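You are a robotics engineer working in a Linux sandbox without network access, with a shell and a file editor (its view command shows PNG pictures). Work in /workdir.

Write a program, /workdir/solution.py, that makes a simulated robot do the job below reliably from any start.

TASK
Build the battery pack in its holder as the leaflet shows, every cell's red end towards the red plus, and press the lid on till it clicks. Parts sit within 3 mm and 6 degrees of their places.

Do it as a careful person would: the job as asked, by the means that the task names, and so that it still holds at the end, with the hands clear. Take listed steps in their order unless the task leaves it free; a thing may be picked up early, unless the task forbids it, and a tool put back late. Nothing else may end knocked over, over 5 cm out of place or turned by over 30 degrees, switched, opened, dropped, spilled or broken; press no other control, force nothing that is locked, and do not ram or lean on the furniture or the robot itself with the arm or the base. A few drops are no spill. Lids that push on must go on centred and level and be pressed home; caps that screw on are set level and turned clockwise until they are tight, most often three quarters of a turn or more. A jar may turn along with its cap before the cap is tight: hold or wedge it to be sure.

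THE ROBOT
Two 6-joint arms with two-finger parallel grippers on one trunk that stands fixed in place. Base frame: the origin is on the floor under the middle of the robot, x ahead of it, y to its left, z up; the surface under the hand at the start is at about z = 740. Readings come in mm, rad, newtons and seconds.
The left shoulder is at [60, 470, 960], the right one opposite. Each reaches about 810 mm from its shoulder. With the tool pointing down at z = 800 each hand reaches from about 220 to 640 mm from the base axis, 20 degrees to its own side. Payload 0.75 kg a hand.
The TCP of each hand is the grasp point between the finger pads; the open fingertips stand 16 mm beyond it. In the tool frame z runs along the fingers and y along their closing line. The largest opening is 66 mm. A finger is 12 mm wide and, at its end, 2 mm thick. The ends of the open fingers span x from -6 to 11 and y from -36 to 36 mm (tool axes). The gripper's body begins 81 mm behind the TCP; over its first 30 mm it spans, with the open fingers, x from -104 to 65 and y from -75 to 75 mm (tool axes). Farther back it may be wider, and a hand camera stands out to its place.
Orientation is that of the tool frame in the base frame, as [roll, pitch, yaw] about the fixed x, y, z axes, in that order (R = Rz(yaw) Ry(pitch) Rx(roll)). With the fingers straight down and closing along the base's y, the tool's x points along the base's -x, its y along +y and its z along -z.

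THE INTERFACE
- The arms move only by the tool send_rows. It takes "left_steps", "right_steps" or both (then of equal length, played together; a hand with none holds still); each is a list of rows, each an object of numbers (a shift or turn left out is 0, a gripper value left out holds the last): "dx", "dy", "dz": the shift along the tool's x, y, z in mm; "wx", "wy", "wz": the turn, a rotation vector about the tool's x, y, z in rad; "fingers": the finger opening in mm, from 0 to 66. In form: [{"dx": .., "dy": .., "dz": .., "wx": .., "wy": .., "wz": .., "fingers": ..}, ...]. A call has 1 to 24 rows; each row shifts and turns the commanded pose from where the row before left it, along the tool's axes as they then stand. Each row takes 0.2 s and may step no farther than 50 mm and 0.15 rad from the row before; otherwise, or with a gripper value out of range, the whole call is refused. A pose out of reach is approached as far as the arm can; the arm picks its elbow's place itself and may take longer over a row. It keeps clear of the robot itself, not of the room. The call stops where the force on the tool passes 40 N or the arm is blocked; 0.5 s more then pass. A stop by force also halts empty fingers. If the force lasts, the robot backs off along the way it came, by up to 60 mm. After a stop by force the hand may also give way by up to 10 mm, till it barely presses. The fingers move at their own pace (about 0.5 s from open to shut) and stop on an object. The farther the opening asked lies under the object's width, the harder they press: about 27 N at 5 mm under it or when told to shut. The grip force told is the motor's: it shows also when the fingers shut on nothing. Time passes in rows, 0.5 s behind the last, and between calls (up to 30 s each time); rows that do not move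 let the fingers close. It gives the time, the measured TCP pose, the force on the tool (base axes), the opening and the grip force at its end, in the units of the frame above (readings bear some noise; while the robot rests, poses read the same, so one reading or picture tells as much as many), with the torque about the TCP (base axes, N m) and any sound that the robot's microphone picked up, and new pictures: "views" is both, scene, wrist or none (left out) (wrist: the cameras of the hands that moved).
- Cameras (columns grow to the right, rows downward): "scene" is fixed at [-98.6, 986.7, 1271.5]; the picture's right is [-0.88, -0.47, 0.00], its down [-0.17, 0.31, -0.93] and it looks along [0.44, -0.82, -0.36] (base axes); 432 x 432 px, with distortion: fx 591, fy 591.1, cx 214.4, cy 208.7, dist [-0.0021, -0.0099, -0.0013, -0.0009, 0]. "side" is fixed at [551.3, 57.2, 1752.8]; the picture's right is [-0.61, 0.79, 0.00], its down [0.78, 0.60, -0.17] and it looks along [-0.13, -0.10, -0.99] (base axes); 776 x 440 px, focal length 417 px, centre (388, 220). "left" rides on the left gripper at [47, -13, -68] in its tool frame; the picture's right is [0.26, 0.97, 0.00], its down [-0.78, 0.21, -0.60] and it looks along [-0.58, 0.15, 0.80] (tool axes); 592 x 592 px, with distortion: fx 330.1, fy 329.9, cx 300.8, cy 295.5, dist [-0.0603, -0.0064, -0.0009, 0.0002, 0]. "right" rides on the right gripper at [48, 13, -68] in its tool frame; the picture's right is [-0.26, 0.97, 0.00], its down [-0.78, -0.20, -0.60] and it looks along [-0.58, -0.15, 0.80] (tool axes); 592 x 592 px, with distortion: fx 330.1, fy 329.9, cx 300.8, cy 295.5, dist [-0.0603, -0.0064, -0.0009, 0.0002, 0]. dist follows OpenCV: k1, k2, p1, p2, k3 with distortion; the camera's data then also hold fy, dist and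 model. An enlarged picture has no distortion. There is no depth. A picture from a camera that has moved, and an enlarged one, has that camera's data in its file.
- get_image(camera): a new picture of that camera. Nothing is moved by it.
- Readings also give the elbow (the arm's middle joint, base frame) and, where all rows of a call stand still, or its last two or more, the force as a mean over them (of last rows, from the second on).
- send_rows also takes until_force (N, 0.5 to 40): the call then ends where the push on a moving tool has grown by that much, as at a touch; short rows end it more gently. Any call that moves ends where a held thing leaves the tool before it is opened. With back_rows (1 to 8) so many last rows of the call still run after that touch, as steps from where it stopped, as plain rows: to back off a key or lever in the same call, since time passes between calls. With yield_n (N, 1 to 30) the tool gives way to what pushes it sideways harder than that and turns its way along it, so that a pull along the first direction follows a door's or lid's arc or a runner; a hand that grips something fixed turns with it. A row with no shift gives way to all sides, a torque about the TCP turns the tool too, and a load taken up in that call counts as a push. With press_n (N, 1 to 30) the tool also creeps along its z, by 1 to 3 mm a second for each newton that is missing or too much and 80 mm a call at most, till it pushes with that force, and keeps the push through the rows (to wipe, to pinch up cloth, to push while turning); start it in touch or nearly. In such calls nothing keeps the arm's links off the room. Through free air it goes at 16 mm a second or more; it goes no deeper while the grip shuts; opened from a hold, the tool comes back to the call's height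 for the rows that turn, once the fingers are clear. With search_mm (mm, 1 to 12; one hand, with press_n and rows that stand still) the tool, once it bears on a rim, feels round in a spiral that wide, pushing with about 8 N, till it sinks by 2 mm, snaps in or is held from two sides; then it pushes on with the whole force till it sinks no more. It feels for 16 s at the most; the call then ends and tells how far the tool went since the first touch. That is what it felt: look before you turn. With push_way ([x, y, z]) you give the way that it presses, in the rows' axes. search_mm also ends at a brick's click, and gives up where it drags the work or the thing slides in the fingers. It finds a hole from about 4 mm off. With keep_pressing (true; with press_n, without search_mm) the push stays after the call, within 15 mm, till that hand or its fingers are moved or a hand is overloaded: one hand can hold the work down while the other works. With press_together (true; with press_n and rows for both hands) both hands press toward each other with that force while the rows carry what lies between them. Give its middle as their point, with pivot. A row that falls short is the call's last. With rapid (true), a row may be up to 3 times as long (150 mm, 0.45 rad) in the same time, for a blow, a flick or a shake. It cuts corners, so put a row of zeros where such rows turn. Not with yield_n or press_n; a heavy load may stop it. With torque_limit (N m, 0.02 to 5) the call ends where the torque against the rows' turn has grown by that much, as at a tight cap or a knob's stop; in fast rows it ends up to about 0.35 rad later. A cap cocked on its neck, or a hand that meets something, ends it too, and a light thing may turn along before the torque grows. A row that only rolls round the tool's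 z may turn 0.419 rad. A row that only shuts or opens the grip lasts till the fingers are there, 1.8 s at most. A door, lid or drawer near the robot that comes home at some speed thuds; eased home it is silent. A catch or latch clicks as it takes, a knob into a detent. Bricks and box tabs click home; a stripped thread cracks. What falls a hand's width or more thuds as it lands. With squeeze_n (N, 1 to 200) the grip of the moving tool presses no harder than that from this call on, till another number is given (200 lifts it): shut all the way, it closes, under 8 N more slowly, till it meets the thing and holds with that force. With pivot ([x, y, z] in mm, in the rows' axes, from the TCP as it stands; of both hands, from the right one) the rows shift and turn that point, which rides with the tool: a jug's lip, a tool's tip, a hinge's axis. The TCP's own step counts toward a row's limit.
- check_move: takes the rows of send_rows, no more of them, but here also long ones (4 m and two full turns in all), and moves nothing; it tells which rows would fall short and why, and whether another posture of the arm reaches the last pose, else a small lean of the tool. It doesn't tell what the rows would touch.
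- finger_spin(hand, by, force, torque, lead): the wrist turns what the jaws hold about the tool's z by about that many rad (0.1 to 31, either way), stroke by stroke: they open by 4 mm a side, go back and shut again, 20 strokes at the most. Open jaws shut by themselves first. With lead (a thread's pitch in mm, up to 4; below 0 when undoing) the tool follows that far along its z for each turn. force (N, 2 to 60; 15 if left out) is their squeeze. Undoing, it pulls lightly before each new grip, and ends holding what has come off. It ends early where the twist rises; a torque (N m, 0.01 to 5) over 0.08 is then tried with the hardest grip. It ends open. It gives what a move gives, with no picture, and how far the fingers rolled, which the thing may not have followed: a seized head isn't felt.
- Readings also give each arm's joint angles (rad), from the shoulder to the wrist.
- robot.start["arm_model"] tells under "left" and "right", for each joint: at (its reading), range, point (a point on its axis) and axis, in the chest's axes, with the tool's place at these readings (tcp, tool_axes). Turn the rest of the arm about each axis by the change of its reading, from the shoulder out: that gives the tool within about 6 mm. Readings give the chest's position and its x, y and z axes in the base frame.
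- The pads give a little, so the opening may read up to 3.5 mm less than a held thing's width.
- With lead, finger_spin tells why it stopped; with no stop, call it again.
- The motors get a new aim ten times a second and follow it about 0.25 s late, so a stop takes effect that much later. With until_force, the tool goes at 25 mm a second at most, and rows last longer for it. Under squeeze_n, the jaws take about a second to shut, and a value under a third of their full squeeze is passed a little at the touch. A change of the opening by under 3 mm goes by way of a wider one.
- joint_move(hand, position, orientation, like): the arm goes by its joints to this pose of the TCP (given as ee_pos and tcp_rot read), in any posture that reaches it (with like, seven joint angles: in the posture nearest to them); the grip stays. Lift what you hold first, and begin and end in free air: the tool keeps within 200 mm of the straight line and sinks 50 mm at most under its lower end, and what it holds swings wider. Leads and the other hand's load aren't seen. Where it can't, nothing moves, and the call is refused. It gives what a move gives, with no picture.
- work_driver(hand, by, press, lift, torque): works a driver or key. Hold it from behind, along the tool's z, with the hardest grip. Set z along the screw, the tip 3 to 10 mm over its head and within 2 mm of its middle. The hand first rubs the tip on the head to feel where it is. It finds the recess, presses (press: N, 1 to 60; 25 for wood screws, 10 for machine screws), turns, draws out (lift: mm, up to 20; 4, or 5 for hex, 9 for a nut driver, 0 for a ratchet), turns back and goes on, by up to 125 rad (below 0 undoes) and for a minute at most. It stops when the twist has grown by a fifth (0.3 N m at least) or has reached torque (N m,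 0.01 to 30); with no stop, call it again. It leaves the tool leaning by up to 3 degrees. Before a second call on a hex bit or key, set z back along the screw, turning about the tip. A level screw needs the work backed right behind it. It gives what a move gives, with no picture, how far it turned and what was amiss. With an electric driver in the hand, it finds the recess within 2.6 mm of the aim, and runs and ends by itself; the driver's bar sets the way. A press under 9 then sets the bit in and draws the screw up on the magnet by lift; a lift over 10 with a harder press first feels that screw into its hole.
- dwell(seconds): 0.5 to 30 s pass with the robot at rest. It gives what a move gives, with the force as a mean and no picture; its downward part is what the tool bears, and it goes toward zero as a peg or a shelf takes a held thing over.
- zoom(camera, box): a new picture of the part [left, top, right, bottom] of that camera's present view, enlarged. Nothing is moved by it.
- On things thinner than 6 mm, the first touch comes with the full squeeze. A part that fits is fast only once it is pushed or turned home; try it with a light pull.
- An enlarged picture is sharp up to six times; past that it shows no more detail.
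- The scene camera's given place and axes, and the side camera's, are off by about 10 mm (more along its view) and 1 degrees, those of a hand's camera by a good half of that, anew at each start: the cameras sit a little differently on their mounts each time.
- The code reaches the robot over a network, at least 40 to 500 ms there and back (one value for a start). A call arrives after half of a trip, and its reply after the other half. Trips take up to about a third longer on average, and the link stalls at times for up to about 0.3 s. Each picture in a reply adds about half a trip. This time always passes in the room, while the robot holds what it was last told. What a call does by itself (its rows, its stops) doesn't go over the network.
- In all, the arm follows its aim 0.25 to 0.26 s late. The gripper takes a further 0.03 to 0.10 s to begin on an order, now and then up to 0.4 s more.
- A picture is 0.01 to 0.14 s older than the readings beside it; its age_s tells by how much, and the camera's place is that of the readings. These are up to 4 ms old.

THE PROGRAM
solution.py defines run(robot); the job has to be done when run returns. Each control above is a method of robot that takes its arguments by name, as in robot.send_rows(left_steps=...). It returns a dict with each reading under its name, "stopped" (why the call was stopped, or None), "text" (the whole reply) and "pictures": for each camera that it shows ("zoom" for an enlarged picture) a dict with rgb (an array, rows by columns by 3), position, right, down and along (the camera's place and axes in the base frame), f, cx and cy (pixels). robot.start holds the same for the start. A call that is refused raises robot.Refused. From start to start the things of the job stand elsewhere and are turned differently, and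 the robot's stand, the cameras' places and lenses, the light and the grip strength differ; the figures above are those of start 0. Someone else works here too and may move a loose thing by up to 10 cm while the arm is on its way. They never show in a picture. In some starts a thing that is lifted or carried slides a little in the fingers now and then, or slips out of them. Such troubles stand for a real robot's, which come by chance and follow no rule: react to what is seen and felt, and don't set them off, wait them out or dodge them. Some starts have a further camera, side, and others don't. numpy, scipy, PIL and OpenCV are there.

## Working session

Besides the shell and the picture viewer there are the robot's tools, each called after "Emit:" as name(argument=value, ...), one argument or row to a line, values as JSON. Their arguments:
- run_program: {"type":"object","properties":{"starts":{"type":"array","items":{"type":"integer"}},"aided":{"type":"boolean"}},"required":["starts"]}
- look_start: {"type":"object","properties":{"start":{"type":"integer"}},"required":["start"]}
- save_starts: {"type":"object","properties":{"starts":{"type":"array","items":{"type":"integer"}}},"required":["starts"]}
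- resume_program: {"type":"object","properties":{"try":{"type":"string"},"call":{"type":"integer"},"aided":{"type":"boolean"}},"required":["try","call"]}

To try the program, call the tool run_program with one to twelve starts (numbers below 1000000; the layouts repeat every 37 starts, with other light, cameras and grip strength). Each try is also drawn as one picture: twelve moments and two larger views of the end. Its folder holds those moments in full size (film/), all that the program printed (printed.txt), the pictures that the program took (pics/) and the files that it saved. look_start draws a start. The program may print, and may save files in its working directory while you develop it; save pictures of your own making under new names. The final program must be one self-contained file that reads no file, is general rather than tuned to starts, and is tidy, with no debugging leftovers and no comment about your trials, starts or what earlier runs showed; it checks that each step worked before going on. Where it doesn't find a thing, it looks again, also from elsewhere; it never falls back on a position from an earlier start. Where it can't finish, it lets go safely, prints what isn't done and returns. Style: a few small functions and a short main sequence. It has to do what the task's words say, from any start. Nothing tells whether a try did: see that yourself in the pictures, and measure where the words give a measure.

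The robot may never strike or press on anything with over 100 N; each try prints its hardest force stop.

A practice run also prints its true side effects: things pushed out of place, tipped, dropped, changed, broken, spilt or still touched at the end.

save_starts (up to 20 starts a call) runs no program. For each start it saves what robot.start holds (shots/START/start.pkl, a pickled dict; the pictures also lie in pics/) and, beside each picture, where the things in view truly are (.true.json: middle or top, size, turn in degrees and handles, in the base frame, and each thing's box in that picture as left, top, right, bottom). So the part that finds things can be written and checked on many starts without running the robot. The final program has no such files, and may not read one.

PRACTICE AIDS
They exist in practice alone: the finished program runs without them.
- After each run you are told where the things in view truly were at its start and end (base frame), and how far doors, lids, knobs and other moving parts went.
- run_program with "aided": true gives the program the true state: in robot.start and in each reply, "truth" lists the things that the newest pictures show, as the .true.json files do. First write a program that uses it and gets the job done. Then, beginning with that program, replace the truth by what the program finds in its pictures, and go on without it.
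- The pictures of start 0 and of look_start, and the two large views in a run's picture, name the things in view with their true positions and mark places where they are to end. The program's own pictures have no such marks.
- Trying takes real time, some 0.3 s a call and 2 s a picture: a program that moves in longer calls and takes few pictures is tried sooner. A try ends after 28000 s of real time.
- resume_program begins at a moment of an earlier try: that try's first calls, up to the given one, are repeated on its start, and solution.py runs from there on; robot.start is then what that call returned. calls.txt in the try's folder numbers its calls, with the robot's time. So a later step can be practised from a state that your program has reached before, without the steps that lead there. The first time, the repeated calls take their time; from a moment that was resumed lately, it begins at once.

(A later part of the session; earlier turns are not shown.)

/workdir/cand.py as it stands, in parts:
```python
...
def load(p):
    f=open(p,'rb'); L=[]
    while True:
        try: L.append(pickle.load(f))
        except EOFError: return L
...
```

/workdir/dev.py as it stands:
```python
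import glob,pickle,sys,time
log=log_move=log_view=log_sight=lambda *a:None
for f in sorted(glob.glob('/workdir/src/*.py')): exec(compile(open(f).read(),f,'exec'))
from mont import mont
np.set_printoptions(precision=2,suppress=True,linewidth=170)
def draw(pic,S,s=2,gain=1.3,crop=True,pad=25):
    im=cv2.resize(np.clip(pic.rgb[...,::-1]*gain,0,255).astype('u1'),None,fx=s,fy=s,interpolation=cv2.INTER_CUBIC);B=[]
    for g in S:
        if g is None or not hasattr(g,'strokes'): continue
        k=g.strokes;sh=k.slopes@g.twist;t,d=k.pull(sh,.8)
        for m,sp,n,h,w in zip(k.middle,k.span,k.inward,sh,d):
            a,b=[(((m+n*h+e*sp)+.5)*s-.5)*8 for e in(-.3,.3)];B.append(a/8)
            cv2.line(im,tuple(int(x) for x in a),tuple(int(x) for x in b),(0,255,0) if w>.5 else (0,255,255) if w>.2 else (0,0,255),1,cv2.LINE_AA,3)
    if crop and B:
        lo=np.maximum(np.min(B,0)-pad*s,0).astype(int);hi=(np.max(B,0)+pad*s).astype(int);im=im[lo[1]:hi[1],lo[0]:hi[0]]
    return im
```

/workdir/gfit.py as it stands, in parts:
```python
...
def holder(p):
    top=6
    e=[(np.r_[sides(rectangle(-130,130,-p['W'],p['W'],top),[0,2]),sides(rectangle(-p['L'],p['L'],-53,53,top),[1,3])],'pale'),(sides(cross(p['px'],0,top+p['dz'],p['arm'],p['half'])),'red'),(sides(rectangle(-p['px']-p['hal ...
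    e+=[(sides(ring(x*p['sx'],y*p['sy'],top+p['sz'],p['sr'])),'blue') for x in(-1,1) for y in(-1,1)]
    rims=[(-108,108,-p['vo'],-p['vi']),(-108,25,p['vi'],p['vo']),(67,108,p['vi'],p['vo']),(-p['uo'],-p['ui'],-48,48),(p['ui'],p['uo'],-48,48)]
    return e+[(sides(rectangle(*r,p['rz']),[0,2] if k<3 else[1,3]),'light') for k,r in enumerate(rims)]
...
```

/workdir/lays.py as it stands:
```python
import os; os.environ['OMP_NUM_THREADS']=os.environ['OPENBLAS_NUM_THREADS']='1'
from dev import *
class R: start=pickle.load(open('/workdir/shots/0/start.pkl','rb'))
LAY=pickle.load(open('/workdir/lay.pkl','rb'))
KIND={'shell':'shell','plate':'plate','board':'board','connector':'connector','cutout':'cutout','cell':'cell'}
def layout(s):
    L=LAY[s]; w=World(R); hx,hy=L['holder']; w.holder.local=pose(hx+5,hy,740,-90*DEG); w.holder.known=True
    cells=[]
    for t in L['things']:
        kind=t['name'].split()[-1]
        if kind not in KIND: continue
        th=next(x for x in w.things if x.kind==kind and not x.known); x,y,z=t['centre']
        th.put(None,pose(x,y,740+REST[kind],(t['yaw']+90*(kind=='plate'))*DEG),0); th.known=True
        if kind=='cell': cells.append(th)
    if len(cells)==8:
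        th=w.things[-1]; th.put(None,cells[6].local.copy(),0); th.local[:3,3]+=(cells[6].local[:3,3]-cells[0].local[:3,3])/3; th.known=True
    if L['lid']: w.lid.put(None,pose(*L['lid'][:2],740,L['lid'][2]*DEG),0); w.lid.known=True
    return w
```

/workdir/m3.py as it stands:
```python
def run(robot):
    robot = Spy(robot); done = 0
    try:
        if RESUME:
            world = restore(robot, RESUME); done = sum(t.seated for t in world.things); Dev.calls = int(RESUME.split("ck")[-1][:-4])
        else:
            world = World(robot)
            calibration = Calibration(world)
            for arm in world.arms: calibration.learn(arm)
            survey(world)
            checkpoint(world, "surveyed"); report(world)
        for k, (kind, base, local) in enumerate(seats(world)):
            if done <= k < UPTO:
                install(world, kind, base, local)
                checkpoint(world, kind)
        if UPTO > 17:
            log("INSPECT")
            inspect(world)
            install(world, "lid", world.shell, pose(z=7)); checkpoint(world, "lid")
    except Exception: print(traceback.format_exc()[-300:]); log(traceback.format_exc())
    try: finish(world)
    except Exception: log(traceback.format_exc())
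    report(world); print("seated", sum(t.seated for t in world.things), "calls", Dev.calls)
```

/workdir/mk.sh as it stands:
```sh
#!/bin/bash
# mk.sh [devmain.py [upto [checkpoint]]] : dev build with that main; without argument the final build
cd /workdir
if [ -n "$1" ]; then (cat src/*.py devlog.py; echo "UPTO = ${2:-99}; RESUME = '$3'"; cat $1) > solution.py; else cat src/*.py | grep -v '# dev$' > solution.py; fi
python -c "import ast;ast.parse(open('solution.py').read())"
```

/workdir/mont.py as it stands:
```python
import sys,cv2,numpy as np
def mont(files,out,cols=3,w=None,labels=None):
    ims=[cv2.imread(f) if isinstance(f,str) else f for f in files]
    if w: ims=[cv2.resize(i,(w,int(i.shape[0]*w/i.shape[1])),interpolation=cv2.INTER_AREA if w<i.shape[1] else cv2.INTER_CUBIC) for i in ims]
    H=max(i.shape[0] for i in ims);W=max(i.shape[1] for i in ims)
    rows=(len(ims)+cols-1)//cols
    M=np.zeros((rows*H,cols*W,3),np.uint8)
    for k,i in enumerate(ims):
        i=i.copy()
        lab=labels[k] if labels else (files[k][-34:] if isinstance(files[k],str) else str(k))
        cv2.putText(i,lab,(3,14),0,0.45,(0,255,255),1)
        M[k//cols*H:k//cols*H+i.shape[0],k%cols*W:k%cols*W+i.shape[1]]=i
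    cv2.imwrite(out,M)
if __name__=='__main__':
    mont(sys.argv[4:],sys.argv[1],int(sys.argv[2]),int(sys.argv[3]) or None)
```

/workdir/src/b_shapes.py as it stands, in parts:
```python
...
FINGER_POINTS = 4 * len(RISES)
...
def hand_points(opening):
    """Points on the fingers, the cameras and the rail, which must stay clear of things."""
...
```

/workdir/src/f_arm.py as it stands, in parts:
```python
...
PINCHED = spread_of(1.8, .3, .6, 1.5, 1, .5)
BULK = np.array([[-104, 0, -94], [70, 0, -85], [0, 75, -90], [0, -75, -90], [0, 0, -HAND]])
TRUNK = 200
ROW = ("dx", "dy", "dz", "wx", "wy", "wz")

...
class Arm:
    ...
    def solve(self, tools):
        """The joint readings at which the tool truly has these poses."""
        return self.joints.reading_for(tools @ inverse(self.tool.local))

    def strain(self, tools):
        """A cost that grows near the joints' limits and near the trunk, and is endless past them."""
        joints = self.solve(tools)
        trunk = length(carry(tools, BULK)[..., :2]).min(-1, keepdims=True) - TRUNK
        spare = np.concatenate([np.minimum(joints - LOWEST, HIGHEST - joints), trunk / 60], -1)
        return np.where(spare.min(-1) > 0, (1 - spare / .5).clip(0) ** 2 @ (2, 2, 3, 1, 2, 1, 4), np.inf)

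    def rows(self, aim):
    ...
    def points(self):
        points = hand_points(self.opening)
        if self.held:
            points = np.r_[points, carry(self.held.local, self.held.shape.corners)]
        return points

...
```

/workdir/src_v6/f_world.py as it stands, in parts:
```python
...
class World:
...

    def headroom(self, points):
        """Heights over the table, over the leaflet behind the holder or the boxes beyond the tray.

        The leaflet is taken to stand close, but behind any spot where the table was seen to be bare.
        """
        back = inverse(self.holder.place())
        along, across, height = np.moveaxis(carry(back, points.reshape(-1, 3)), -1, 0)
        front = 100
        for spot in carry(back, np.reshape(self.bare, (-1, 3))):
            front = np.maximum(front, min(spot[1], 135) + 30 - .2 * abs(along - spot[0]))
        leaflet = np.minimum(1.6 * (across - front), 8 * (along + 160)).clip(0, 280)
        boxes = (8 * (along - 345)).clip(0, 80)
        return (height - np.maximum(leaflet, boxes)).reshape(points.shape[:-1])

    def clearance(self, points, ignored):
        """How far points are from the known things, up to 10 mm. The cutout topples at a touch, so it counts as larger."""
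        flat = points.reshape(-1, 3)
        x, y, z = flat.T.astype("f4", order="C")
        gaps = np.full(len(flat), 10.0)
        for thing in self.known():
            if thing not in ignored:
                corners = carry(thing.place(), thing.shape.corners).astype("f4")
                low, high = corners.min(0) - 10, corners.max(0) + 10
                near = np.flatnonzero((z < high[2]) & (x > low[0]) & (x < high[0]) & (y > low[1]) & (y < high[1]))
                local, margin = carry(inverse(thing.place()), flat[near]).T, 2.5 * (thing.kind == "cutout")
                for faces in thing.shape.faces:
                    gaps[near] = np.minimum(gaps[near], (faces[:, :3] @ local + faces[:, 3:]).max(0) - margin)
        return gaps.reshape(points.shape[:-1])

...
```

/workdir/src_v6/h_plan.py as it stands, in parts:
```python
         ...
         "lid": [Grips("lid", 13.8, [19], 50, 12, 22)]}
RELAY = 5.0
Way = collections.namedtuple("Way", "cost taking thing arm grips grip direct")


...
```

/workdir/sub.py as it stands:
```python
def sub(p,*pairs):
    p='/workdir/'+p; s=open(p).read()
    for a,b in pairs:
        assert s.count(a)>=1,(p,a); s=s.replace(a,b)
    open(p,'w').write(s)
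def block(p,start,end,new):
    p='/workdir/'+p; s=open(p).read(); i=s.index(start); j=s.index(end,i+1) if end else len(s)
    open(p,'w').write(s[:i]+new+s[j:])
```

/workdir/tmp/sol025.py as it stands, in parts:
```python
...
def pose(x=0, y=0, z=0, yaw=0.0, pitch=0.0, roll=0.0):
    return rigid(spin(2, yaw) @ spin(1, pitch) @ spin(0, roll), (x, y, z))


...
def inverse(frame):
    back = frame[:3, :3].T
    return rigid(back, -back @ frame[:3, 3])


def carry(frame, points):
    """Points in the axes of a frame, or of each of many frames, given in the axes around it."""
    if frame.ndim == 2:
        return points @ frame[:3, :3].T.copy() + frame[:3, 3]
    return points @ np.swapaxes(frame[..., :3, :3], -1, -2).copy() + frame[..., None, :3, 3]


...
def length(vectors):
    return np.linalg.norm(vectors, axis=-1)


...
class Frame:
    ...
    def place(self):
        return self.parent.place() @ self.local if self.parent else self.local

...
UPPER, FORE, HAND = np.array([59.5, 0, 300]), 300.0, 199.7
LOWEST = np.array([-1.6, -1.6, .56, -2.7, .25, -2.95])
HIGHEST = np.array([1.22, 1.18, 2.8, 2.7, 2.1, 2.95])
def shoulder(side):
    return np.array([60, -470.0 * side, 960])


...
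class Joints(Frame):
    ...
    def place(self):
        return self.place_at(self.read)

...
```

```bash
cd /workdir && cat > b9.py <<'EOF'
from dev import *
from scipy.optimize import least_squares
D,free=pickle.load(open('tmp/b8.pkl','rb')); D=np.array(D); free=np.array(free)
H=np.array([[0,0,16],[-104,22,-94],[-104,-22,-94],[-80,0,-88],[70,0,-85],[65,0,-56],[0,75,-81],[0,-75,-81],[-45,0,-200],[45,0,-200],[0,45,-200],[0,-45,-200]])
def gap(T,X,Z,H=H):
    W=carry(T,H); d=np.stack([W[...,0]-X,W[...,2]-Z],-1)
    return (length(d.clip(0))+d.max(-1).clip(None,0)).min(-1)
sel=D[(D[:,1,3]<300)&(D[:,2,3]<850)]
r=least_squares(lambda p:gap(sel,*p),[190,840],loss='soft_l1',f_scale=5); print(r.x,np.quantile(gap(sel,*r.x),(0,.05,.25,.5,.75,.95,1)))
print('free',np.quantile(gap(free,*r.x),(0,.05,.25)))
for T,g in zip(D,gap(D,*r.x)):
    if g>18:
        W=carry(T,H); print(T[:3,3].round(),'gap %.0f'%g,'base %.0f'%length(W[:,:2]-(60,470)).min(),end=' | ')
T=pose(332.2,236.3,797.0,-.061,-.498,3.131); print('\ncontact',gap(T,*r.x),carry(T,H[1:3]))
EOF
python b9.py
```

```text
[198.39 850.46] [-21.09 -14.09  -6.13  -0.26   6.74  18.74  29.24]
free [13.61 13.71 15.59]
[168. 411. 950.] gap 87 base 16 | [252. 412. 880.] gap 62 base 75 | [225. 358. 820.] gap 24 base 119 | [239. 355. 820.] gap 24 base 122 | [238. 435. 820.] gap 39 base 85 | [136. 376. 950.] gap 87 base 35 | [134. 427. 950.] gap 86 base 59 | [222. 353. 880.] gap 30 base 99 | [223. 117. 820.] gap 29 base 308 | [222. 212. 820.] gap 27 base 205 | [192. 441. 950.] gap 87 base 37 | [155. 425. 950.] gap 85 base 42 | [261. 447. 790.] gap 33 base 106 | [168. 435. 950.] gap 88 base 39 | [181. 395. 950.] gap 87 base 53 | [237. 448. 820.] gap 38 base 112 | [225. 110. 790.] gap 22 base 355 | [224.  72. 820.] gap 29 base 346 | [221.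 344. 790.] gap 21 base 142 | [218. 449. 820.] gap 19 base 123 | [224. 446. 790.] gap 24 base 106 | [217. 169. 820.] gap 21 base 286 | [247. 365. 790.] gap 19 base 113 | 
contact -3.5985613457287684 [[194.8  223.65 830.11]
 [197.7  267.55 829.7 ]]
```

```bash
cd /workdir && cat > e2.py <<'EOF'
from sub import *
sub('src/f_arm.py',('TRUNK = 200\n',''),('BULK = np.array([[-104, 0, -94], [70, 0, -85], [0, 75, -90], [0, -75, -90], [0, 0, -HAND]])\n',''),
('''        """A cost that grows near the joints' limits and near the trunk, and is endless past them."""
        joints = self.solve(tools)
        trunk = length(carry(tools, BULK)[..., :2]).min(-1, keepdims=True) - TRUNK
        spare = np.concatenate([np.minimum(joints - LOWEST, HIGHEST - joints), trunk / 60], -1)
        return np.where(spare.min(-1) > 0, (1 - spare / .5).clip(0) ** 2 @ (2, 2, 3, 1, 2, 1, 4), np.inf)
''','''        """A cost that grows near the joints' limits, and is endless past them."""
        joints = self.solve(tools)
        spare = np.minimum(joints - LOWEST, HIGHEST - joints)
        return np.where(spare.min(-1) > 0, (1 - spare / .5).clip(0) ** 2 @ (2, 2, 3, 1, 2, 1), np.inf)
'''))
sub('src/h_plan.py',('RELAY = 5.0\n','RELAY = 5.0\nBULK = np.array([[-104, 0, -94], [70, 0, -85], [0, 75, -90], [0, -75, -90], [0, 0, -HAND]])\n'))
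block('src/f_world.py','    def headroom','    def clearance','''    def headroom(self, points):
        """Heights over the table, the leaflet, the boxes beyond the tray, the robot's deck or its shoulders.

        The leaflet is taken to stand close behind the holder, but behind any spot where the table is bare.
        """
        back, flat = inverse(self.holder.place()), points.reshape(-1, 3)
        along, across, height = carry(back, flat).T
        front = 100
        for spot in carry(back, np.reshape(self.bare, (-1, 3))):
            front = np.maximum(front, min(spot[1], 135) + 30 - .2 * abs(along - spot[0]))
        leaflet = np.minimum(1.6 * (across - front), 8 * (along + 160)).clip(0, 280)
        boxes = (8 * (along - 345)).clip(0, 80)
        deck = (6 * (225 - flat[:, 0])).clip(0, 100)
        shoulders = (6 * (155 - length(abs(flat[:, :2]) - shoulder(-1)[:2]))).clip(0, 240)
        return (height - np.max([leaflet, boxes, deck, shoulders], 0)).reshape(points.shape[:-1])

''')
EOF
python e2.py; cat > b9.py <<'EOF'
from lays import *
D,free=pickle.load(open('tmp/b8.pkl','rb')); D=np.array(D); w=layout(24)
for dx in (0,10,20,30):
    h=w.headroom(carry(pose(dx)@D,hand_points(20))); g=np.minimum(h[:,:FINGER_POINTS].min(1),(h[:,FINGER_POINTS:].min(1)-18)/2)
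    print(dx,(g>1).mean(),(g>-3).mean())
EOF
python b9.py; (time timeout 570 python mock2.py 0 1 2 3 4 5 6 7 8 9 10 11 12 13 14 15 16 17 18 19 20 21 22 23 24 25 26 27 28 29 30 31 32 33 34 35 36 > tmp/mock.txt 2>&1) 2>&1 | grep real; cat tmp/mock.txt | cut -c1-170
```

```text
0 0.0 0.0
10 0.006060606060606061 0.012121212121212121
20 0.048484848484848485 0.10303030303030303
30 0.40606060606060607 0.5151515151515151
real	9m30.021s
0 (509,-9) sh3r 0l 2l 6l 6l* 1r bo2l co7l* co2r cu7l* cu1r 5r 3r 4r 8r* 2l 5r 2r 8r* 2l 4r 2r li15l* li3r calls 648 over 0.07
1 (559,44) sh14l* sh5l 0l 2l 5l 7l* 2r bo4l co9l cu12l* cu6r 8r* 2l 10r* 4l 10r 9r* 3l 10r* 4l 11r* 3r 10r* 3l 14r* 4l 18r* 3r li5l calls 793 over 0.00
2 (559,40) sh4l 1l 2l 5l 7l* 1r bo4l co9l cu20l* cu5r 7r* 2l 10r* 4l 8r 8r* 3l 9r* 4l 8r 8r* 2l 11r* 4l 11r* 3r li24l* (e9) li4l calls 755 over 0.07
3 (508,-109) sh2r 3l 7l* 1r 6l* 1r 7l* 1r bo8l* bo2r co6l* co1r cu6r 1r 1r 2r 3r 2r 1r 3r 2r 3r li14l* li3r calls 659 over 0.00
4 (559,93) sh3l 1l 2l 3l 8l bo2l co11l cu8l 4l 5l 10r (e8) 8r* 2l 9r* 3l 10r* 4l 8r* 2l 9r* 2l 11r* 3l li4l calls 648 over 0.00
5 (558,42) sh4l 0l 2l 4l 7l* 1r bo4l co20l* (e8) co7r cu11l* cu5r 8r* 2l 10r* 4l 9r (e8) 8r* 2l 10r* 4l 10r* 3r 10r* 3l 12r* 4l 14r* 3r li21l* (e9) li4l calls 802 over 0.
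6 (510,38) sh2l 0l 1l 3l 6l* 1r bo1l co10l cu7l 6r* 1l 7r* 2l 4r 8r* 2l 8r 4r 8r* 2l 9r 8r liinfl hook-3 li7l calls 623 over 0.00
7 (509,40) sh3l 0l 1l 4l 7l* 1r bo1l co4l cu7l 6r* 1l 6r 3r 8r* 2l 8r* 2l 4r 8r* 2l 9r* 2l 7r li9l calls 703 over 0.00
8 (509,90) sh2l 1l 1l 3l 8l* 2r bo1l co4l cu3l 2l 3l 5r 8r* 1l 8r* 2l 8r 8r* 2l 8r* 1l 10r* 3l li3l calls 644 over 0.00
9 (459,-60) sh2r 1l 4l 7l* 1r 6l* 1r bo2l co7l* co1r cu7l* cu1r 1r 0r 2r 2r 1r 1r 3r 2r 1r li5l calls 602 over 0.00
10 (459,-10) sh3l 1l 2l 5l 6l* 1r bo1l co4l cu7l* cu1r 2r 1r 3r 3r 2r 1r 4r 2r 1r li3l calls 552 over 0.00
11 (460,-60) sh2r 1l 4l 7l* 1r 7l* 1r bo2l co7l* co1r cu9l* cu1r 1r 1r 2r 2r 1r 1r 2r 1r 2r liinfl hook-5 li12l calls 596 over 0.07
12 (459,40) sh2l 0l 1l 3l 7l* 1r bo1l co2l cu5l 4l 2r 3r 7r 4r 2r 8r* 2l 5r 2r li3l calls 542 over 0.00
```

```bash
cd /workdir
./mk.sh m3.py && rm -rf src_v7 && cp -r src src_v7 && (nohup python mock2.py 13 14 15 16 17 18 19 20 21 22 23 24 25 26 27 28 29 30 31 32 33 34 35 36 > tmp/mock_b.txt 2>&1 &) ; python -m pyflakes solution.py 2>/dev/null | head
```

```text
(no output)
```

Emit:
run_program(
  starts=[111,117,122,127,128,129,131,137,138,140,142,145],
  aided=true,
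)

```text
start 111: the program ran to its end; ended at 1731 s after 1035 calls; force stops 1, the hardest at 40 N; side effects: none; picture: runs/030_start111/film.png
truly, at the start (base frame, mm): grey pack shell middle [347.0, -3.0, 746.0], turned -85.0 degrees; nickel contact plate middle [454.0, 308.0, 755.0], turned -89.0 degrees; nickel contact plate middle [455.0, 268.0, 755.0], turned -89.0 degrees; nickel contact plate middle [456.0, 228.0, 755.0], turned -89.0 degrees; nickel contact plate middle [456.0, 188.0, 755.0], turned -89.0 degrees; green guard board middle [510.0, 249.0, 755.0], turned -89.0 degrees; blue pack connector middle [358.0, 233.0, 749.0], turned 56.0 degrees; white thermal cutout middle [383.0, 326.0, 748.0], turned -137.0 degrees; lithium cell middle [413.0, -246.0, 755.0], turned -85.0 degrees; lithium cell middle [420.0, -330.0, 755.0], turned 95.0 degrees; lithium cell middle [450.0, -242.0, 755.0], turned -85.0 degrees; lithium cell middle [458.0, -326.0, 755.0], turned -85.0 degrees; lithium cell middle [488.0, -239.0, 755.0], turned 95.0 degrees; lithium cell middle [496.0, -323.0, 755.0], turned -85.0 degrees; lithium cell middle [526.0, -235.0, 755.0], turned 95.0 degrees; lithium cell middle [534.0, -319.0, 755.0], turned -85.0 degrees
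truly, at the end (base frame, mm): grey pack shell middle [509.0, -10.0, 754.0], turned -90.0 degrees; nickel contact plate middle [494.0, -114.0, 760.0], turned -90.0 degrees; nickel contact plate middle [495.0, -45.0, 760.0], turned -90.0 degrees; nickel contact plate middle [495.0, 25.0, 760.0], turned -90.0 degrees; nickel contact plate middle [495.0, 94.0, 760.0], turned -90.0 degrees; green guard board middle [538.0, 30.0, 760.0], turned -90.0 degrees; blue pack connector middle [538.0, -56.0, 760.0], turned 90.0 degrees; white thermal cutout middle [538.0, -98.0, 759.0], turned -90.0 degrees; lithium cell middle [472.0, 59.0, 760.0], turned -90.0 degrees; lithium cell middle [516.0, 59.0, 760.0], turned -90.0 degrees; lithium cell middle [495.0, 60.0, 760.0], turned -90.0 degrees; lithium cell middle [494.0, -79.0, 760.0], turned -90.0 degrees; lithium cell middle [516.0, -10.0, 760.0], turned -90.0 degrees; lithium cell middle [472.0, -79.0, 760.0], turned -90.0 degrees; lithium cell middle [517.0, -79.0, 760.0], turned -90.0 degrees; lithium cell middle [473.0, -10.0, 760.0], turned -90.0 degrees
seated 18 calls 1035

start 117: the program did not end by itself; ended at 798 s after 496 calls; force stops 0; side effects: none; picture: runs/030_start117/film.png
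truly, at the start (base frame, mm): grey pack shell middle [357.0, 49.0, 746.0], turned -99.0 degrees; nickel contact plate middle [425.0, 365.0, 755.0], turned -81.0 degrees; nickel contact plate middle [431.0, 325.0, 755.0], turned -81.0 degrees; nickel contact plate middle [438.0, 286.0, 755.0], turned -81.0 degrees; nickel contact plate middle [444.0, 246.0, 755.0], turned -81.0 degrees; green guard board middle [489.0, 314.0, 755.0], turned -81.0 degrees; blue pack connector middle [617.0, 203.0, 749.0], turned 62.0 degrees; white thermal cutout middle [539.0, 230.0, 748.0], turned -115.0 degrees; lithium cell middle [446.0, -181.0, 755.0], turned -82.0 degrees; lithium cell middle [458.0, -264.0, 755.0], turned 98.0 degrees; lithium cell middle [484.0, -176.0, 755.0], turned -82.0 degrees; lithium cell middle [496.0, -259.0, 755.0], turned -82.0 degrees; lithium cell middle [521.0, -170.0, 755.0], turned 98.0 degrees; lithium cell middle [534.0, -253.0, 755.0], turned -82.0 degrees; lithium cell middle [559.0, -165.0, 755.0], turned 98.0 degrees; lithium cell middle [571.0, -248.0, 755.0], turned -82.0 degrees
truly, at the end (base frame, mm): grey pack shell middle [508.0, 40.0, 754.0], turned -90.0 degrees; nickel contact plate middle [494.0, -64.0, 760.0], turned -90.0 degrees; nickel contact plate middle [494.0, 5.0, 760.0], turned -90.0 degrees; nickel contact plate middle [495.0, 74.0, 760.0], turned -90.0 degrees; nickel contact plate middle [494.0, 143.0, 760.0], turned -90.0 degrees; green guard board middle [538.0, 79.0, 760.0], turned -90.0 degrees; blue pack connector middle [345.0, 75.0, 749.0], turned 59.0 degrees; white thermal cutout middle [539.0, 230.0, 748.0], turned -115.0 degrees; lithium cell middle [446.0, -181.0, 755.0], turned -82.0 degrees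; lithium cell middle [458.0, -264.0, 755.0], turned 98.0 degrees; lithium cell middle [484.0, -176.0, 755.0], turned -82.0 degrees; lithium cell middle [496.0, -259.0, 755.0], turned -82.0 degrees; lithium cell middle [521.0, -170.0, 755.0], turned 98.0 degrees; lithium cell middle [534.0, -253.0, 755.0], turned -82.0 degrees; lithium cell middle [559.0, -165.0, 755.0], turned 98.0 degrees; lithium cell middle [571.0, -248.0, 755.0], turned -82.0 degrees

start 122: the program did not end by itself; ended at 659 s after 401 calls; force stops 0; side effects: none; picture: runs/030_start122/film.png
truly, at the start (base frame, mm): grey pack shell middle [302.0, -128.0, 746.0], turned -88.0 degrees; nickel contact plate middle [373.0, 249.0, 755.0], turned -97.0 degrees; nickel contact plate middle [368.0, 209.0, 755.0], turned -97.0 degrees; nickel contact plate middle [363.0, 170.0, 755.0], turned -97.0 degrees; nickel contact plate middle [359.0, 130.0, 755.0], turned -97.0 degrees; green guard board middle [420.0, 183.0, 755.0], turned -97.0 degrees; blue pack connector middle [491.0, 166.0, 749.0], turned 169.0 degrees; white thermal cutout middle [259.0, 129.0, 748.0], turned 84.0 degrees; lithium cell middle [427.0, -283.0, 755.0], turned -85.0 degrees; lithium cell middle [435.0, -367.0, 755.0], turned 95.0 degrees; lithium cell middle [465.0, -280.0, 755.0], turned -85.0 degrees; lithium cell middle [473.0, -363.0, 755.0], turned -85.0 degrees; lithium cell middle [503.0, -276.0, 755.0], turned 95.0 degrees; lithium cell middle [511.0, -360.0, 755.0], turned -85.0 degrees; lithium cell middle [541.0, -273.0, 755.0], turned 95.0 degrees; lithium cell middle [548.0, -357.0, 755.0], turned -85.0 degrees
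truly, at the end (base frame, mm): grey pack shell middle [459.0, -60.0, 754.0], turned -90.0 degrees; nickel contact plate middle [445.0, -25.0, 760.0], turned -90.0 degrees; nickel contact plate middle [444.0, -94.0, 760.0], turned -90.0 degrees; nickel contact plate middle [444.0, 44.0, 760.0], turned -90.0 degrees; nickel contact plate middle [443.0, -164.0, 760.0], turned -90.0 degrees; green guard board middle [489.0, -20.0, 760.0], turned -90.0 degrees; blue pack connector middle [491.0, 166.0, 749.0], turned 169.0 degrees; white thermal cutout middle [259.0, 129.0, 748.0], turned 84.0 degrees; lithium cell middle [427.0, -283.0, 755.0], turned -85.0 degrees; lithium cell middle [435.0, -367.0, 755.0], turned 95.0 degrees; lithium cell middle [465.0, -280.0, 755.0], turned -85.0 degrees; lithium cell middle [473.0, -363.0, 755.0], turned -85.0 degrees; lithium cell middle [503.0, -276.0, 755.0], turned 95.0 degrees; lithium cell middle [511.0, -360.0, 755.0], turned -85.0 degrees; lithium cell middle [541.0, -273.0, 755.0], turned 95.0 degrees; lithium cell middle [548.0, -357.0, 755.0], turned -85.0 degrees

start 127: the program ran to its end; ended at 1581 s after 921 calls; force stops 1, the hardest at 40 N; side effects: none; picture: runs/030_start127/film.png
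truly, at the start (base frame, mm): grey pack shell middle [347.0, -28.0, 746.0], turned 82.0 degrees; nickel contact plate middle [450.0, 313.0, 755.0], turned -93.0 degrees; nickel contact plate middle [448.0, 273.0, 755.0], turned -93.0 degrees; nickel contact plate middle [447.0, 233.0, 755.0], turned -93.0 degrees; nickel contact plate middle [445.0, 193.0, 755.0], turned -93.0 degrees; green guard board middle [502.0, 250.0, 755.0], turned -93.0 degrees; blue pack connector middle [333.0, 338.0, 749.0], turned 177.0 degrees; white thermal cutout middle [586.0, 305.0, 748.0], turned -44.0 degrees; lithium cell middle [426.0, -222.0, 755.0], turned -88.0 degrees; lithium cell middle [429.0, -306.0, 755.0], turned 92.0 degrees; lithium cell middle [464.0, -221.0, 755.0], turned -88.0 degrees; lithium cell middle [467.0, -305.0, 755.0], turned -88.0 degrees; lithium cell middle [502.0, -219.0, 755.0], turned 92.0 degrees; lithium cell middle [505.0, -303.0, 755.0], turned -88.0 degrees; lithium cell middle [539.0, -218.0, 755.0], turned 92.0 degrees; lithium cell middle [543.0, -302.0, 755.0], turned -88.0 degrees
truly, at the end (base frame, mm): grey pack shell middle [509.0, -10.0, 754.0], turned -90.0 degrees; nickel contact plate middle [495.0, -114.0, 760.0], turned -90.0 degrees; nickel contact plate middle [495.0, -44.0, 760.0], turned -90.0 degrees; nickel contact plate middle [495.0, 24.0, 760.0], turned -89.0 degrees; green guard board middle [538.0, 30.0, 760.0], turned -90.0 degrees; blue pack connector middle [539.0, -57.0, 760.0], turned -90.0 degrees; white thermal cutout middle [539.0, -98.0, 759.0], turned -90.0 degrees; lithium cell middle [517.0, -78.0, 760.0], turned -90.0 degrees; lithium cell middle [516.0, 59.0, 760.0], turned -90.0 degrees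; lithium cell middle [516.0, -9.0, 760.0], turned -90.0 degrees; lithium cell middle [495.0, -79.0, 760.0], turned -90.0 degrees; lithium cell middle [494.0, 59.0, 760.0], turned -90.0 degrees; lithium cell middle [472.0, -10.0, 760.0], turned -90.0 degrees; lithium cell middle [472.0, 58.0, 760.0], turned -90.0 degrees; lithium cell middle [472.0, -80.0, 760.0], turned -90.0 degrees; lithium cell middle [495.0, -10.0, 760.0], turned -90.0 degrees
seated 18 calls 921

start 128: the program ran to its end; ended at 4608 s after 2274 calls; force stops 3, the hardest at 45 N; side effects: none; picture: runs/030_start128/film.png
truly, at the start (base frame, mm): grey pack shell middle [318.0, 27.0, 746.0], turned -89.0 degrees; nickel contact plate middle [368.0, 335.0, 755.0], turned -71.0 degrees; nickel contact plate middle [381.0, 298.0, 755.0], turned -71.0 degrees; nickel contact plate middle [395.0, 260.0, 755.0], turned -71.0 degrees; nickel contact plate middle [408.0, 222.0, 755.0], turned -71.0 degrees; green guard board middle [440.0, 297.0, 755.0], turned -71.0 degrees; blue pack connector middle [344.0, 427.0, 749.0], turned -138.0 degrees; white thermal cutout middle [296.0, 166.0, 748.0], turned -42.0 degrees; lithium cell middle [343.0, -151.0, 755.0], turned -101.0 degrees; lithium cell middle [328.0, -233.0, 755.0], turned 79.0 degrees; lithium cell middle [381.0, -158.0, 755.0], turned -101.0 degrees; lithium cell middle [365.0, -240.0, 755.0], turned -101.0 degrees; lithium cell middle [418.0, -165.0, 755.0], turned 79.0 degrees; lithium cell middle [402.0, -247.0, 755.0], turned -101.0 degrees; lithium cell middle [455.0, -172.0, 755.0], turned 79.0 degrees; lithium cell middle [440.0, -254.0, 755.0], turned -101.0 degrees
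truly, at the end (base frame, mm): grey pack shell middle [459.0, 40.0, 754.0], turned -90.0 degrees; nickel contact plate middle [445.0, -64.0, 760.0], turned -90.0 degrees; nickel contact plate middle [445.0, 5.0, 760.0], turned -90.0 degrees; nickel contact plate middle [445.0, 74.0, 760.0], turned -90.0 degrees; nickel contact plate middle [445.0, 143.0, 760.0], turned -90.0 degrees; green guard board middle [489.0, 79.0, 760.0], turned -90.0 degrees; blue pack connector middle [488.0, -7.0, 760.0], turned -90.0 degrees; white thermal cutout middle [488.0, -48.0, 759.0], turned 90.0 degrees; lithium cell middle [466.0, 108.0, 760.0], turned -90.0 degrees; lithium cell middle [467.0, 39.0, 760.0], turned -90.0 degrees; lithium cell middle [445.0, 108.0, 760.0], turned -90.0 degrees; lithium cell middle [423.0, -30.0, 760.0], turned -90.0 degrees; lithium cell middle [445.0, 40.0, 760.0], turned -90.0 degrees; lithium cell middle [423.0, 108.0, 760.0], turned -90.0 degrees; lithium cell middle [444.0, -29.0, 760.0], turned -90.0 degrees; lithium cell middle [422.0, 40.0, 760.0], turned -90.0 degrees
Trying again: no connector was found within reach
Trying again: no connector was found within reach
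Trying again: no connector was found within reach
Trying again: no connector was found within reach
Trying again: no connector was found within reach
Trying again: no connector was found within reach
Trying again: no connector was found within reach
Trying again: no connector was found within reach
Trying again: no connector was found within reach
Trying again: no connector was found within reach
~~~~~^^^^^^^^^^^^^^^
  File "solution.py", line 1650, in inspect
    install(world, thing.kind, *thing.seat)
    ~~~~~~~^^^^^^^^^^^^^^^^^^^^^^^^^^^^^^^^
  File "solution.py", line 1628, in install
    raise Trouble(f"a {kind} could not be put in")
<run_path>.Trouble: a connector could not be put in

seated 15 calls 2274

start 129: the program ran to its end; ended at 1818 s after 1186 calls; force stops 0; side effects: none; picture: runs/030_start129/film.png
truly, at the start (base frame, mm): grey pack shell middle [363.0, 108.0, 746.0], turned -83.0 degrees; nickel contact plate middle [474.0, 427.0, 755.0], turned -97.0 degrees; nickel contact plate middle [469.0, 388.0, 755.0], turned -97.0 degrees; nickel contact plate middle [464.0, 348.0, 755.0], turned -97.0 degrees; nickel contact plate middle [459.0, 308.0, 755.0], turned -97.0 degrees; green guard board middle [521.0, 361.0, 755.0], turned -97.0 degrees; blue pack connector middle [322.0, 334.0, 749.0], turned 13.0 degrees; white thermal cutout middle [371.0, 380.0, 748.0], turned -88.0 degrees; lithium cell middle [464.0, -114.0, 755.0], turned -90.0 degrees; lithium cell middle [464.0, -198.0, 755.0], turned 90.0 degrees; lithium cell middle [502.0, -114.0, 755.0], turned -90.0 degrees; lithium cell middle [502.0, -198.0, 755.0], turned -90.0 degrees; lithium cell middle [540.0, -113.0, 755.0], turned 90.0 degrees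; lithium cell middle [540.0, -197.0, 755.0], turned -90.0 degrees; lithium cell middle [578.0, -113.0, 755.0], turned 90.0 degrees; lithium cell middle [578.0, -197.0, 755.0], turned -90.0 degrees
truly, at the end (base frame, mm): grey pack shell middle [509.0, 89.0, 754.0], turned -90.0 degrees; nickel contact plate middle [495.0, -14.0, 760.0], turned -90.0 degrees; nickel contact plate middle [495.0, 55.0, 760.0], turned -90.0 degrees; nickel contact plate middle [495.0, 124.0, 760.0], turned -90.0 degrees; nickel contact plate middle [495.0, 193.0, 760.0], turned -90.0 degrees; green guard board middle [539.0, 130.0, 760.0], turned -90.0 degrees; blue pack connector middle [538.0, 44.0, 760.0], turned 90.0 degrees; white thermal cutout middle [539.0, 2.0, 759.0], turned 90.0 degrees; lithium cell middle [516.0, 159.0, 760.0], turned -90.0 degrees; lithium cell middle [516.0, 21.0, 760.0], turned -90.0 degrees; lithium cell middle [517.0, 89.0, 760.0], turned -90.0 degrees; lithium cell middle [495.0, 159.0, 760.0], turned -90.0 degrees; lithium cell middle [472.0, 158.0, 760.0], turned -90.0 degrees; lithium cell middle [495.0, 89.0, 760.0], turned -90.0 degrees; lithium cell middle [473.0, 20.0, 760.0], turned -90.0 degrees; lithium cell middle [472.0, 90.0, 760.0], turned -90.0 degrees
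seated 18 calls 1186

start 131: the program ran to its end; ended at 1832 s after 1068 calls; force stops 0; side effects: none; picture: runs/030_start131/film.png
truly, at the start (base frame, mm): grey pack shell middle [365.0, -108.0, 746.0], turned -96.0 degrees; nickel contact plate middle [518.0, 229.0, 755.0], turned -91.0 degrees; nickel contact plate middle [517.0, 189.0, 755.0], turned -91.0 degrees; nickel contact plate middle [516.0, 149.0, 755.0], turned -91.0 degrees; nickel contact plate middle [515.0, 109.0, 755.0], turned -91.0 degrees; green guard board middle [571.0, 168.0, 755.0], turned -91.0 degrees; blue pack connector middle [420.0, 94.0, 749.0], turned -15.0 degrees; white thermal cutout middle [413.0, 54.0, 748.0], turned 168.0 degrees; lithium cell middle [400.0, -304.0, 755.0], turned -100.0 degrees; lithium cell middle [385.0, -387.0, 755.0], turned 80.0 degrees; lithium cell middle [437.0, -311.0, 755.0], turned -100.0 degrees; lithium cell middle [422.0, -394.0, 755.0], turned -100.0 degrees; lithium cell middle [475.0, -318.0, 755.0], turned 80.0 degrees; lithium cell middle [460.0, -400.0, 755.0], turned -100.0 degrees; lithium cell middle [512.0, -324.0, 755.0], turned 80.0 degrees; lithium cell middle [497.0, -407.0, 755.0], turned -100.0 degrees
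truly, at the end (base frame, mm): grey pack shell middle [509.0, -110.0, 754.0], turned -90.0 degrees; nickel contact plate middle [494.0, -75.0, 760.0], turned -90.0 degrees; nickel contact plate middle [495.0, -144.0, 760.0], turned -90.0 degrees; nickel contact plate middle [494.0, -213.0, 760.0], turned -90.0 degrees; nickel contact plate middle [495.0, -6.0, 760.0], turned -90.0 degrees; green guard board middle [539.0, -69.0, 760.0], turned -90.0 degrees; blue pack connector middle [539.0, -156.0, 760.0], turned -90.0 degrees; white thermal cutout middle [539.0, -198.0, 759.0], turned -90.0 degrees; lithium cell middle [472.0, -40.0, 760.0], turned -90.0 degrees; lithium cell middle [517.0, -40.0, 760.0], turned -90.0 degrees; lithium cell middle [494.0, -40.0, 760.0], turned -90.0 degrees; lithium cell middle [472.0, -179.0, 760.0], turned -90.0 degrees; lithium cell middle [517.0, -109.0, 760.0], turned -90.0 degrees; lithium cell middle [472.0, -109.0, 760.0], turned -90.0 degrees; lithium cell middle [494.0, -109.0, 760.0], turned -90.0 degrees; lithium cell middle [495.0, -178.0, 760.0], turned -90.0 degrees
seated 18 calls 1068

start 137: the program did not end by itself; ended at 680 s after 403 calls; force stops 0; side effects: none; picture: runs/030_start137/film.png
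truly, at the start (base frame, mm): grey pack shell middle [303.0, 140.0, 746.0], turned -83.0 degrees; nickel contact plate middle [442.0, 321.0, 755.0], turned -84.0 degrees; nickel contact plate middle [446.0, 281.0, 755.0], turned -84.0 degrees; nickel contact plate middle [450.0, 241.0, 755.0], turned -84.0 degrees; nickel contact plate middle [454.0, 202.0, 755.0], turned -84.0 degrees; green guard board middle [503.0, 267.0, 755.0], turned -84.0 degrees; blue pack connector middle [354.0, 283.0, 749.0], turned -174.0 degrees; white thermal cutout middle [434.0, 143.0, 748.0], turned -71.0 degrees; lithium cell middle [318.0, -246.0, 755.0], turned -89.0 degrees; lithium cell middle [320.0, -330.0, 755.0], turned 91.0 degrees; lithium cell middle [356.0, -245.0, 755.0], turned -89.0 degrees; lithium cell middle [358.0, -329.0, 755.0], turned -89.0 degrees; lithium cell middle [394.0, -244.0, 755.0], turned 91.0 degrees; lithium cell middle [396.0, -328.0, 755.0], turned -89.0 degrees; lithium cell middle [432.0, -243.0, 755.0], turned 91.0 degrees; lithium cell middle [434.0, -327.0, 755.0], turned -89.0 degrees
truly, at the end (base frame, mm): grey pack shell middle [458.0, -10.0, 754.0], turned -90.0 degrees; nickel contact plate middle [444.0, -114.0, 760.0], turned -90.0 degrees; nickel contact plate middle [444.0, -45.0, 760.0], turned -89.0 degrees; nickel contact plate middle [444.0, 25.0, 760.0], turned -90.0 degrees; nickel contact plate middle [444.0, 94.0, 760.0], turned -90.0 degrees; green guard board middle [488.0, 30.0, 760.0], turned -90.0 degrees; blue pack connector middle [488.0, -56.0, 760.0], turned -90.0 degrees; white thermal cutout middle [434.0, 143.0, 748.0], turned -71.0 degrees; lithium cell middle [318.0, -246.0, 755.0], turned -89.0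 degrees; lithium cell middle [320.0, -330.0, 755.0], turned 91.0 degrees; lithium cell middle [356.0, -245.0, 755.0], turned -89.0 degrees; lithium cell middle [358.0, -329.0, 755.0], turned -89.0 degrees; lithium cell middle [394.0, -244.0, 755.0], turned 91.0 degrees; lithium cell middle [396.0, -328.0, 755.0], turned -89.0 degrees; lithium cell middle [432.0, -243.0, 755.0], turned 91.0 degrees; lithium cell middle [434.0, -327.0, 755.0], turned -89.0 degrees

start 138: the program ran to its end; ended at 1835 s after 1024 calls; force stops 0; side effects: none; picture: runs/030_start138/film.png
truly, at the start (base frame, mm): grey pack shell middle [313.0, -75.0, 746.0], turned 89.0 degrees; nickel contact plate middle [405.0, 273.0, 755.0], turned -99.0 degrees; nickel contact plate middle [399.0, 233.0, 755.0], turned -99.0 degrees; nickel contact plate middle [392.0, 194.0, 755.0], turned -99.0 degrees; nickel contact plate middle [386.0, 154.0, 755.0], turned -99.0 degrees; green guard board middle [450.0, 205.0, 755.0], turned -99.0 degrees; blue pack connector middle [532.0, 10.0, 749.0], turned -110.0 degrees; white thermal cutout middle [537.0, 175.0, 748.0], turned 133.0 degrees; lithium cell middle [338.0, -290.0, 755.0], turned -87.0 degrees; lithium cell middle [343.0, -374.0, 755.0], turned 93.0 degrees; lithium cell middle [376.0, -288.0, 755.0], turned -87.0 degrees; lithium cell middle [381.0, -372.0, 755.0], turned -87.0 degrees; lithium cell middle [414.0, -286.0, 755.0], turned 93.0 degrees; lithium cell middle [419.0, -370.0, 755.0], turned -87.0 degrees; lithium cell middle [452.0, -284.0, 755.0], turned 93.0 degrees; lithium cell middle [457.0, -368.0, 755.0], turned -87.0 degrees
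truly, at the end (base frame, mm): grey pack shell middle [459.0, -60.0, 754.0], turned -90.0 degrees; nickel contact plate middle [444.0, -95.0, 760.0], turned -90.0 degrees; nickel contact plate middle [444.0, -25.0, 760.0], turned -90.0 degrees; nickel contact plate middle [444.0, 44.0, 760.0], turned -90.0 degrees; nickel contact plate middle [445.0, -164.0, 760.0], turned -90.0 degrees; green guard board middle [489.0, -20.0, 760.0], turned -90.0 degrees; blue pack connector middle [489.0, -106.0, 760.0], turned -90.0 degrees; white thermal cutout middle [489.0, -148.0, 759.0], turned 90.0 degrees; lithium cell middle [422.0, -129.0, 760.0], turned -90.0 degrees; lithium cell middle [467.0, 9.0, 760.0], turned -90.0 degrees; lithium cell middle [423.0, 9.0, 760.0], turned -90.0 degrees; lithium cell middle [422.0, -61.0, 760.0], turned -90.0 degrees; lithium cell middle [466.0, -60.0, 760.0], turned -90.0 degrees; lithium cell middle [445.0, -130.0, 760.0], turned -90.0 degrees; lithium cell middle [467.0, -130.0, 760.0], turned -90.0 degrees; lithium cell middle [445.0, -60.0, 760.0], turned -90.0 degrees
seated 18 calls 1024

start 140: the program did not end by itself; ended at 687 s after 410 calls; force stops 0; side effects: none; picture: runs/030_start140/film.png
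truly, at the start (base frame, mm): grey pack shell middle [359.0, 22.0, 746.0], turned -99.0 degrees; nickel contact plate middle [400.0, 304.0, 755.0], turned -89.0 degrees; nickel contact plate middle [400.0, 264.0, 755.0], turned -89.0 degrees; nickel contact plate middle [401.0, 224.0, 755.0], turned -89.0 degrees; nickel contact plate middle [401.0, 184.0, 755.0], turned -89.0 degrees; green guard board middle [455.0, 245.0, 755.0], turned -89.0 degrees; blue pack connector middle [378.0, 379.0, 749.0], turned 75.0 degrees; white thermal cutout middle [322.0, 343.0, 748.0], turned 8.0 degrees; lithium cell middle [356.0, -225.0, 755.0], turned -87.0 degrees; lithium cell middle [360.0, -309.0, 755.0], turned 93.0 degrees; lithium cell middle [394.0, -223.0, 755.0], turned -87.0 degrees; lithium cell middle [398.0, -307.0, 755.0], turned -87.0 degrees; lithium cell middle [432.0, -221.0, 755.0], turned 93.0 degrees; lithium cell middle [436.0, -305.0, 755.0], turned -87.0 degrees; lithium cell middle [470.0, -219.0, 755.0], turned 93.0 degrees; lithium cell middle [474.0, -303.0, 755.0], turned -87.0 degrees
truly, at the end (base frame, mm): grey pack shell middle [509.0, -10.0, 754.0], turned -90.0 degrees; nickel contact plate middle [495.0, -113.0, 760.0], turned -90.0 degrees; nickel contact plate middle [494.0, -44.0, 760.0], turned -90.0 degrees; nickel contact plate middle [495.0, 25.0, 760.0], turned -90.0 degrees; nickel contact plate middle [494.0, 94.0, 760.0], turned -90.0 degrees; green guard board middle [538.0, 30.0, 760.0], turned -90.0 degrees; blue pack connector middle [378.0, 379.0, 749.0], turned 75.0 degrees; white thermal cutout middle [322.0, 343.0, 748.0], turned 8.0 degrees; lithium cell middle [356.0, -225.0, 755.0], turned -87.0 degrees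; lithium cell middle [360.0, -309.0, 755.0], turned 93.0 degrees; lithium cell middle [394.0, -223.0, 755.0], turned -87.0 degrees; lithium cell middle [398.0, -307.0, 755.0], turned -87.0 degrees; lithium cell middle [432.0, -221.0, 755.0], turned 93.0 degrees; lithium cell middle [436.0, -305.0, 755.0], turned -87.0 degrees; lithium cell middle [470.0, -219.0, 755.0], turned 93.0 degrees; lithium cell middle [474.0, -303.0, 755.0], turned -87.0 degrees

start 142: the program did not end by itself; ended at 683 s after 391 calls; force stops 0; side effects: none; picture: runs/030_start142/film.png
truly, at the start (base frame, mm): grey pack shell middle [307.0, 19.0, 746.0], turned 71.0 degrees; nickel contact plate middle [449.0, 310.0, 755.0], turned -101.0 degrees; nickel contact plate middle [442.0, 271.0, 755.0], turned -101.0 degrees; nickel contact plate middle [435.0, 231.0, 755.0], turned -101.0 degrees; nickel contact plate middle [427.0, 192.0, 755.0], turned -101.0 degrees; green guard board middle [492.0, 241.0, 755.0], turned -101.0 degrees; blue pack connector middle [579.0, 118.0, 749.0], turned -87.0 degrees; white thermal cutout middle [341.0, 326.0, 748.0], turned 139.0 degrees; lithium cell middle [258.0, -247.0, 755.0], turned -88.0 degrees; lithium cell middle [261.0, -331.0, 755.0], turned 92.0 degrees; lithium cell middle [296.0, -245.0, 755.0], turned -88.0 degrees; lithium cell middle [299.0, -329.0, 755.0], turned -88.0 degrees; lithium cell middle [334.0, -244.0, 755.0], turned 92.0 degrees; lithium cell middle [337.0, -328.0, 755.0], turned -88.0 degrees; lithium cell middle [372.0, -243.0, 755.0], turned 92.0 degrees; lithium cell middle [375.0, -326.0, 755.0], turned -88.0 degrees
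truly, at the end (base frame, mm): grey pack shell middle [458.0, -10.0, 754.0], turned -90.0 degrees; nickel contact plate middle [444.0, -113.0, 760.0], turned -90.0 degrees; nickel contact plate middle [444.0, -45.0, 760.0], turned -90.0 degrees; nickel contact plate middle [444.0, 25.0, 760.0], turned -90.0 degrees; nickel contact plate middle [444.0, 94.0, 760.0], turned -90.0 degrees; green guard board middle [487.0, 31.0, 760.0], turned -90.0 degrees; blue pack connector middle [579.0, 118.0, 749.0], turned -87.0 degrees; white thermal cutout middle [341.0, 326.0, 748.0], turned 139.0 degrees; lithium cell middle [258.0, -247.0, 755.0], turned -88.0 degrees; lithium cell middle [261.0, -331.0, 755.0], turned 92.0 degrees; lithium cell middle [296.0, -245.0, 755.0], turned -88.0 degrees; lithium cell middle [299.0, -329.0, 755.0], turned -88.0 degrees; lithium cell middle [334.0, -244.0, 755.0], turned 92.0 degrees; lithium cell middle [337.0, -328.0, 755.0], turned -88.0 degrees; lithium cell middle [372.0, -243.0, 755.0], turned 92.0 degrees; lithium cell middle [375.0, -326.0, 755.0], turned -88.0 degrees

start 145: the program ran to its end; ended at 1831 s after 1020 calls; force stops 0; side effects: none; picture: runs/030_start145/film.png
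truly, at the start (base frame, mm): grey pack shell middle [348.0, 125.0, 746.0], turned -74.0 degrees; nickel contact plate middle [511.0, 420.0, 755.0], turned -83.0 degrees; nickel contact plate middle [516.0, 380.0, 755.0], turned -83.0 degrees; nickel contact plate middle [521.0, 340.0, 755.0], turned -83.0 degrees; nickel contact plate middle [525.0, 301.0, 755.0], turned -83.0 degrees; green guard board middle [573.0, 367.0, 755.0], turned -83.0 degrees; blue pack connector middle [608.0, 213.0, 749.0], turned 60.0 degrees; white thermal cutout middle [639.0, 129.0, 748.0], turned -78.0 degrees; lithium cell middle [340.0, -146.0, 755.0], turned -85.0 degrees; lithium cell middle [348.0, -230.0, 755.0], turned 95.0 degrees; lithium cell middle [378.0, -143.0, 755.0], turned -85.0 degrees; lithium cell middle [386.0, -226.0, 755.0], turned -85.0 degrees; lithium cell middle [416.0, -139.0, 755.0], turned 95.0 degrees; lithium cell middle [424.0, -223.0, 755.0], turned -85.0 degrees; lithium cell middle [454.0, -136.0, 755.0], turned 95.0 degrees; lithium cell middle [461.0, -219.0, 755.0], turned -85.0 degrees
truly, at the end (base frame, mm): grey pack shell middle [509.0, 90.0, 754.0], turned -90.0 degrees; nickel contact plate middle [495.0, -14.0, 760.0], turned -90.0 degrees; nickel contact plate middle [495.0, 55.0, 760.0], turned -90.0 degrees; nickel contact plate middle [495.0, 124.0, 760.0], turned -90.0 degrees; nickel contact plate middle [495.0, 193.0, 760.0], turned -90.0 degrees; green guard board middle [539.0, 129.0, 760.0], turned -90.0 degrees; blue pack connector middle [539.0, 43.0, 760.0], turned -90.0 degrees; white thermal cutout middle [539.0, 2.0, 759.0], turned -88.0 degrees; lithium cell middle [517.0, 159.0, 760.0], turned -90.0 degrees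; lithium cell middle [517.0, 21.0, 760.0], turned -90.0 degrees; lithium cell middle [516.0, 89.0, 760.0], turned -90.0 degrees; lithium cell middle [473.0, 159.0, 760.0], turned -90.0 degrees; lithium cell middle [495.0, 159.0, 760.0], turned -90.0 degrees; lithium cell middle [472.0, 89.0, 760.0], turned -90.0 degrees; lithium cell middle [495.0, 20.0, 760.0], turned -90.0 degrees; lithium cell middle [495.0, 89.0, 760.0], turned -90.0 degrees
seated 18 calls 1020
```

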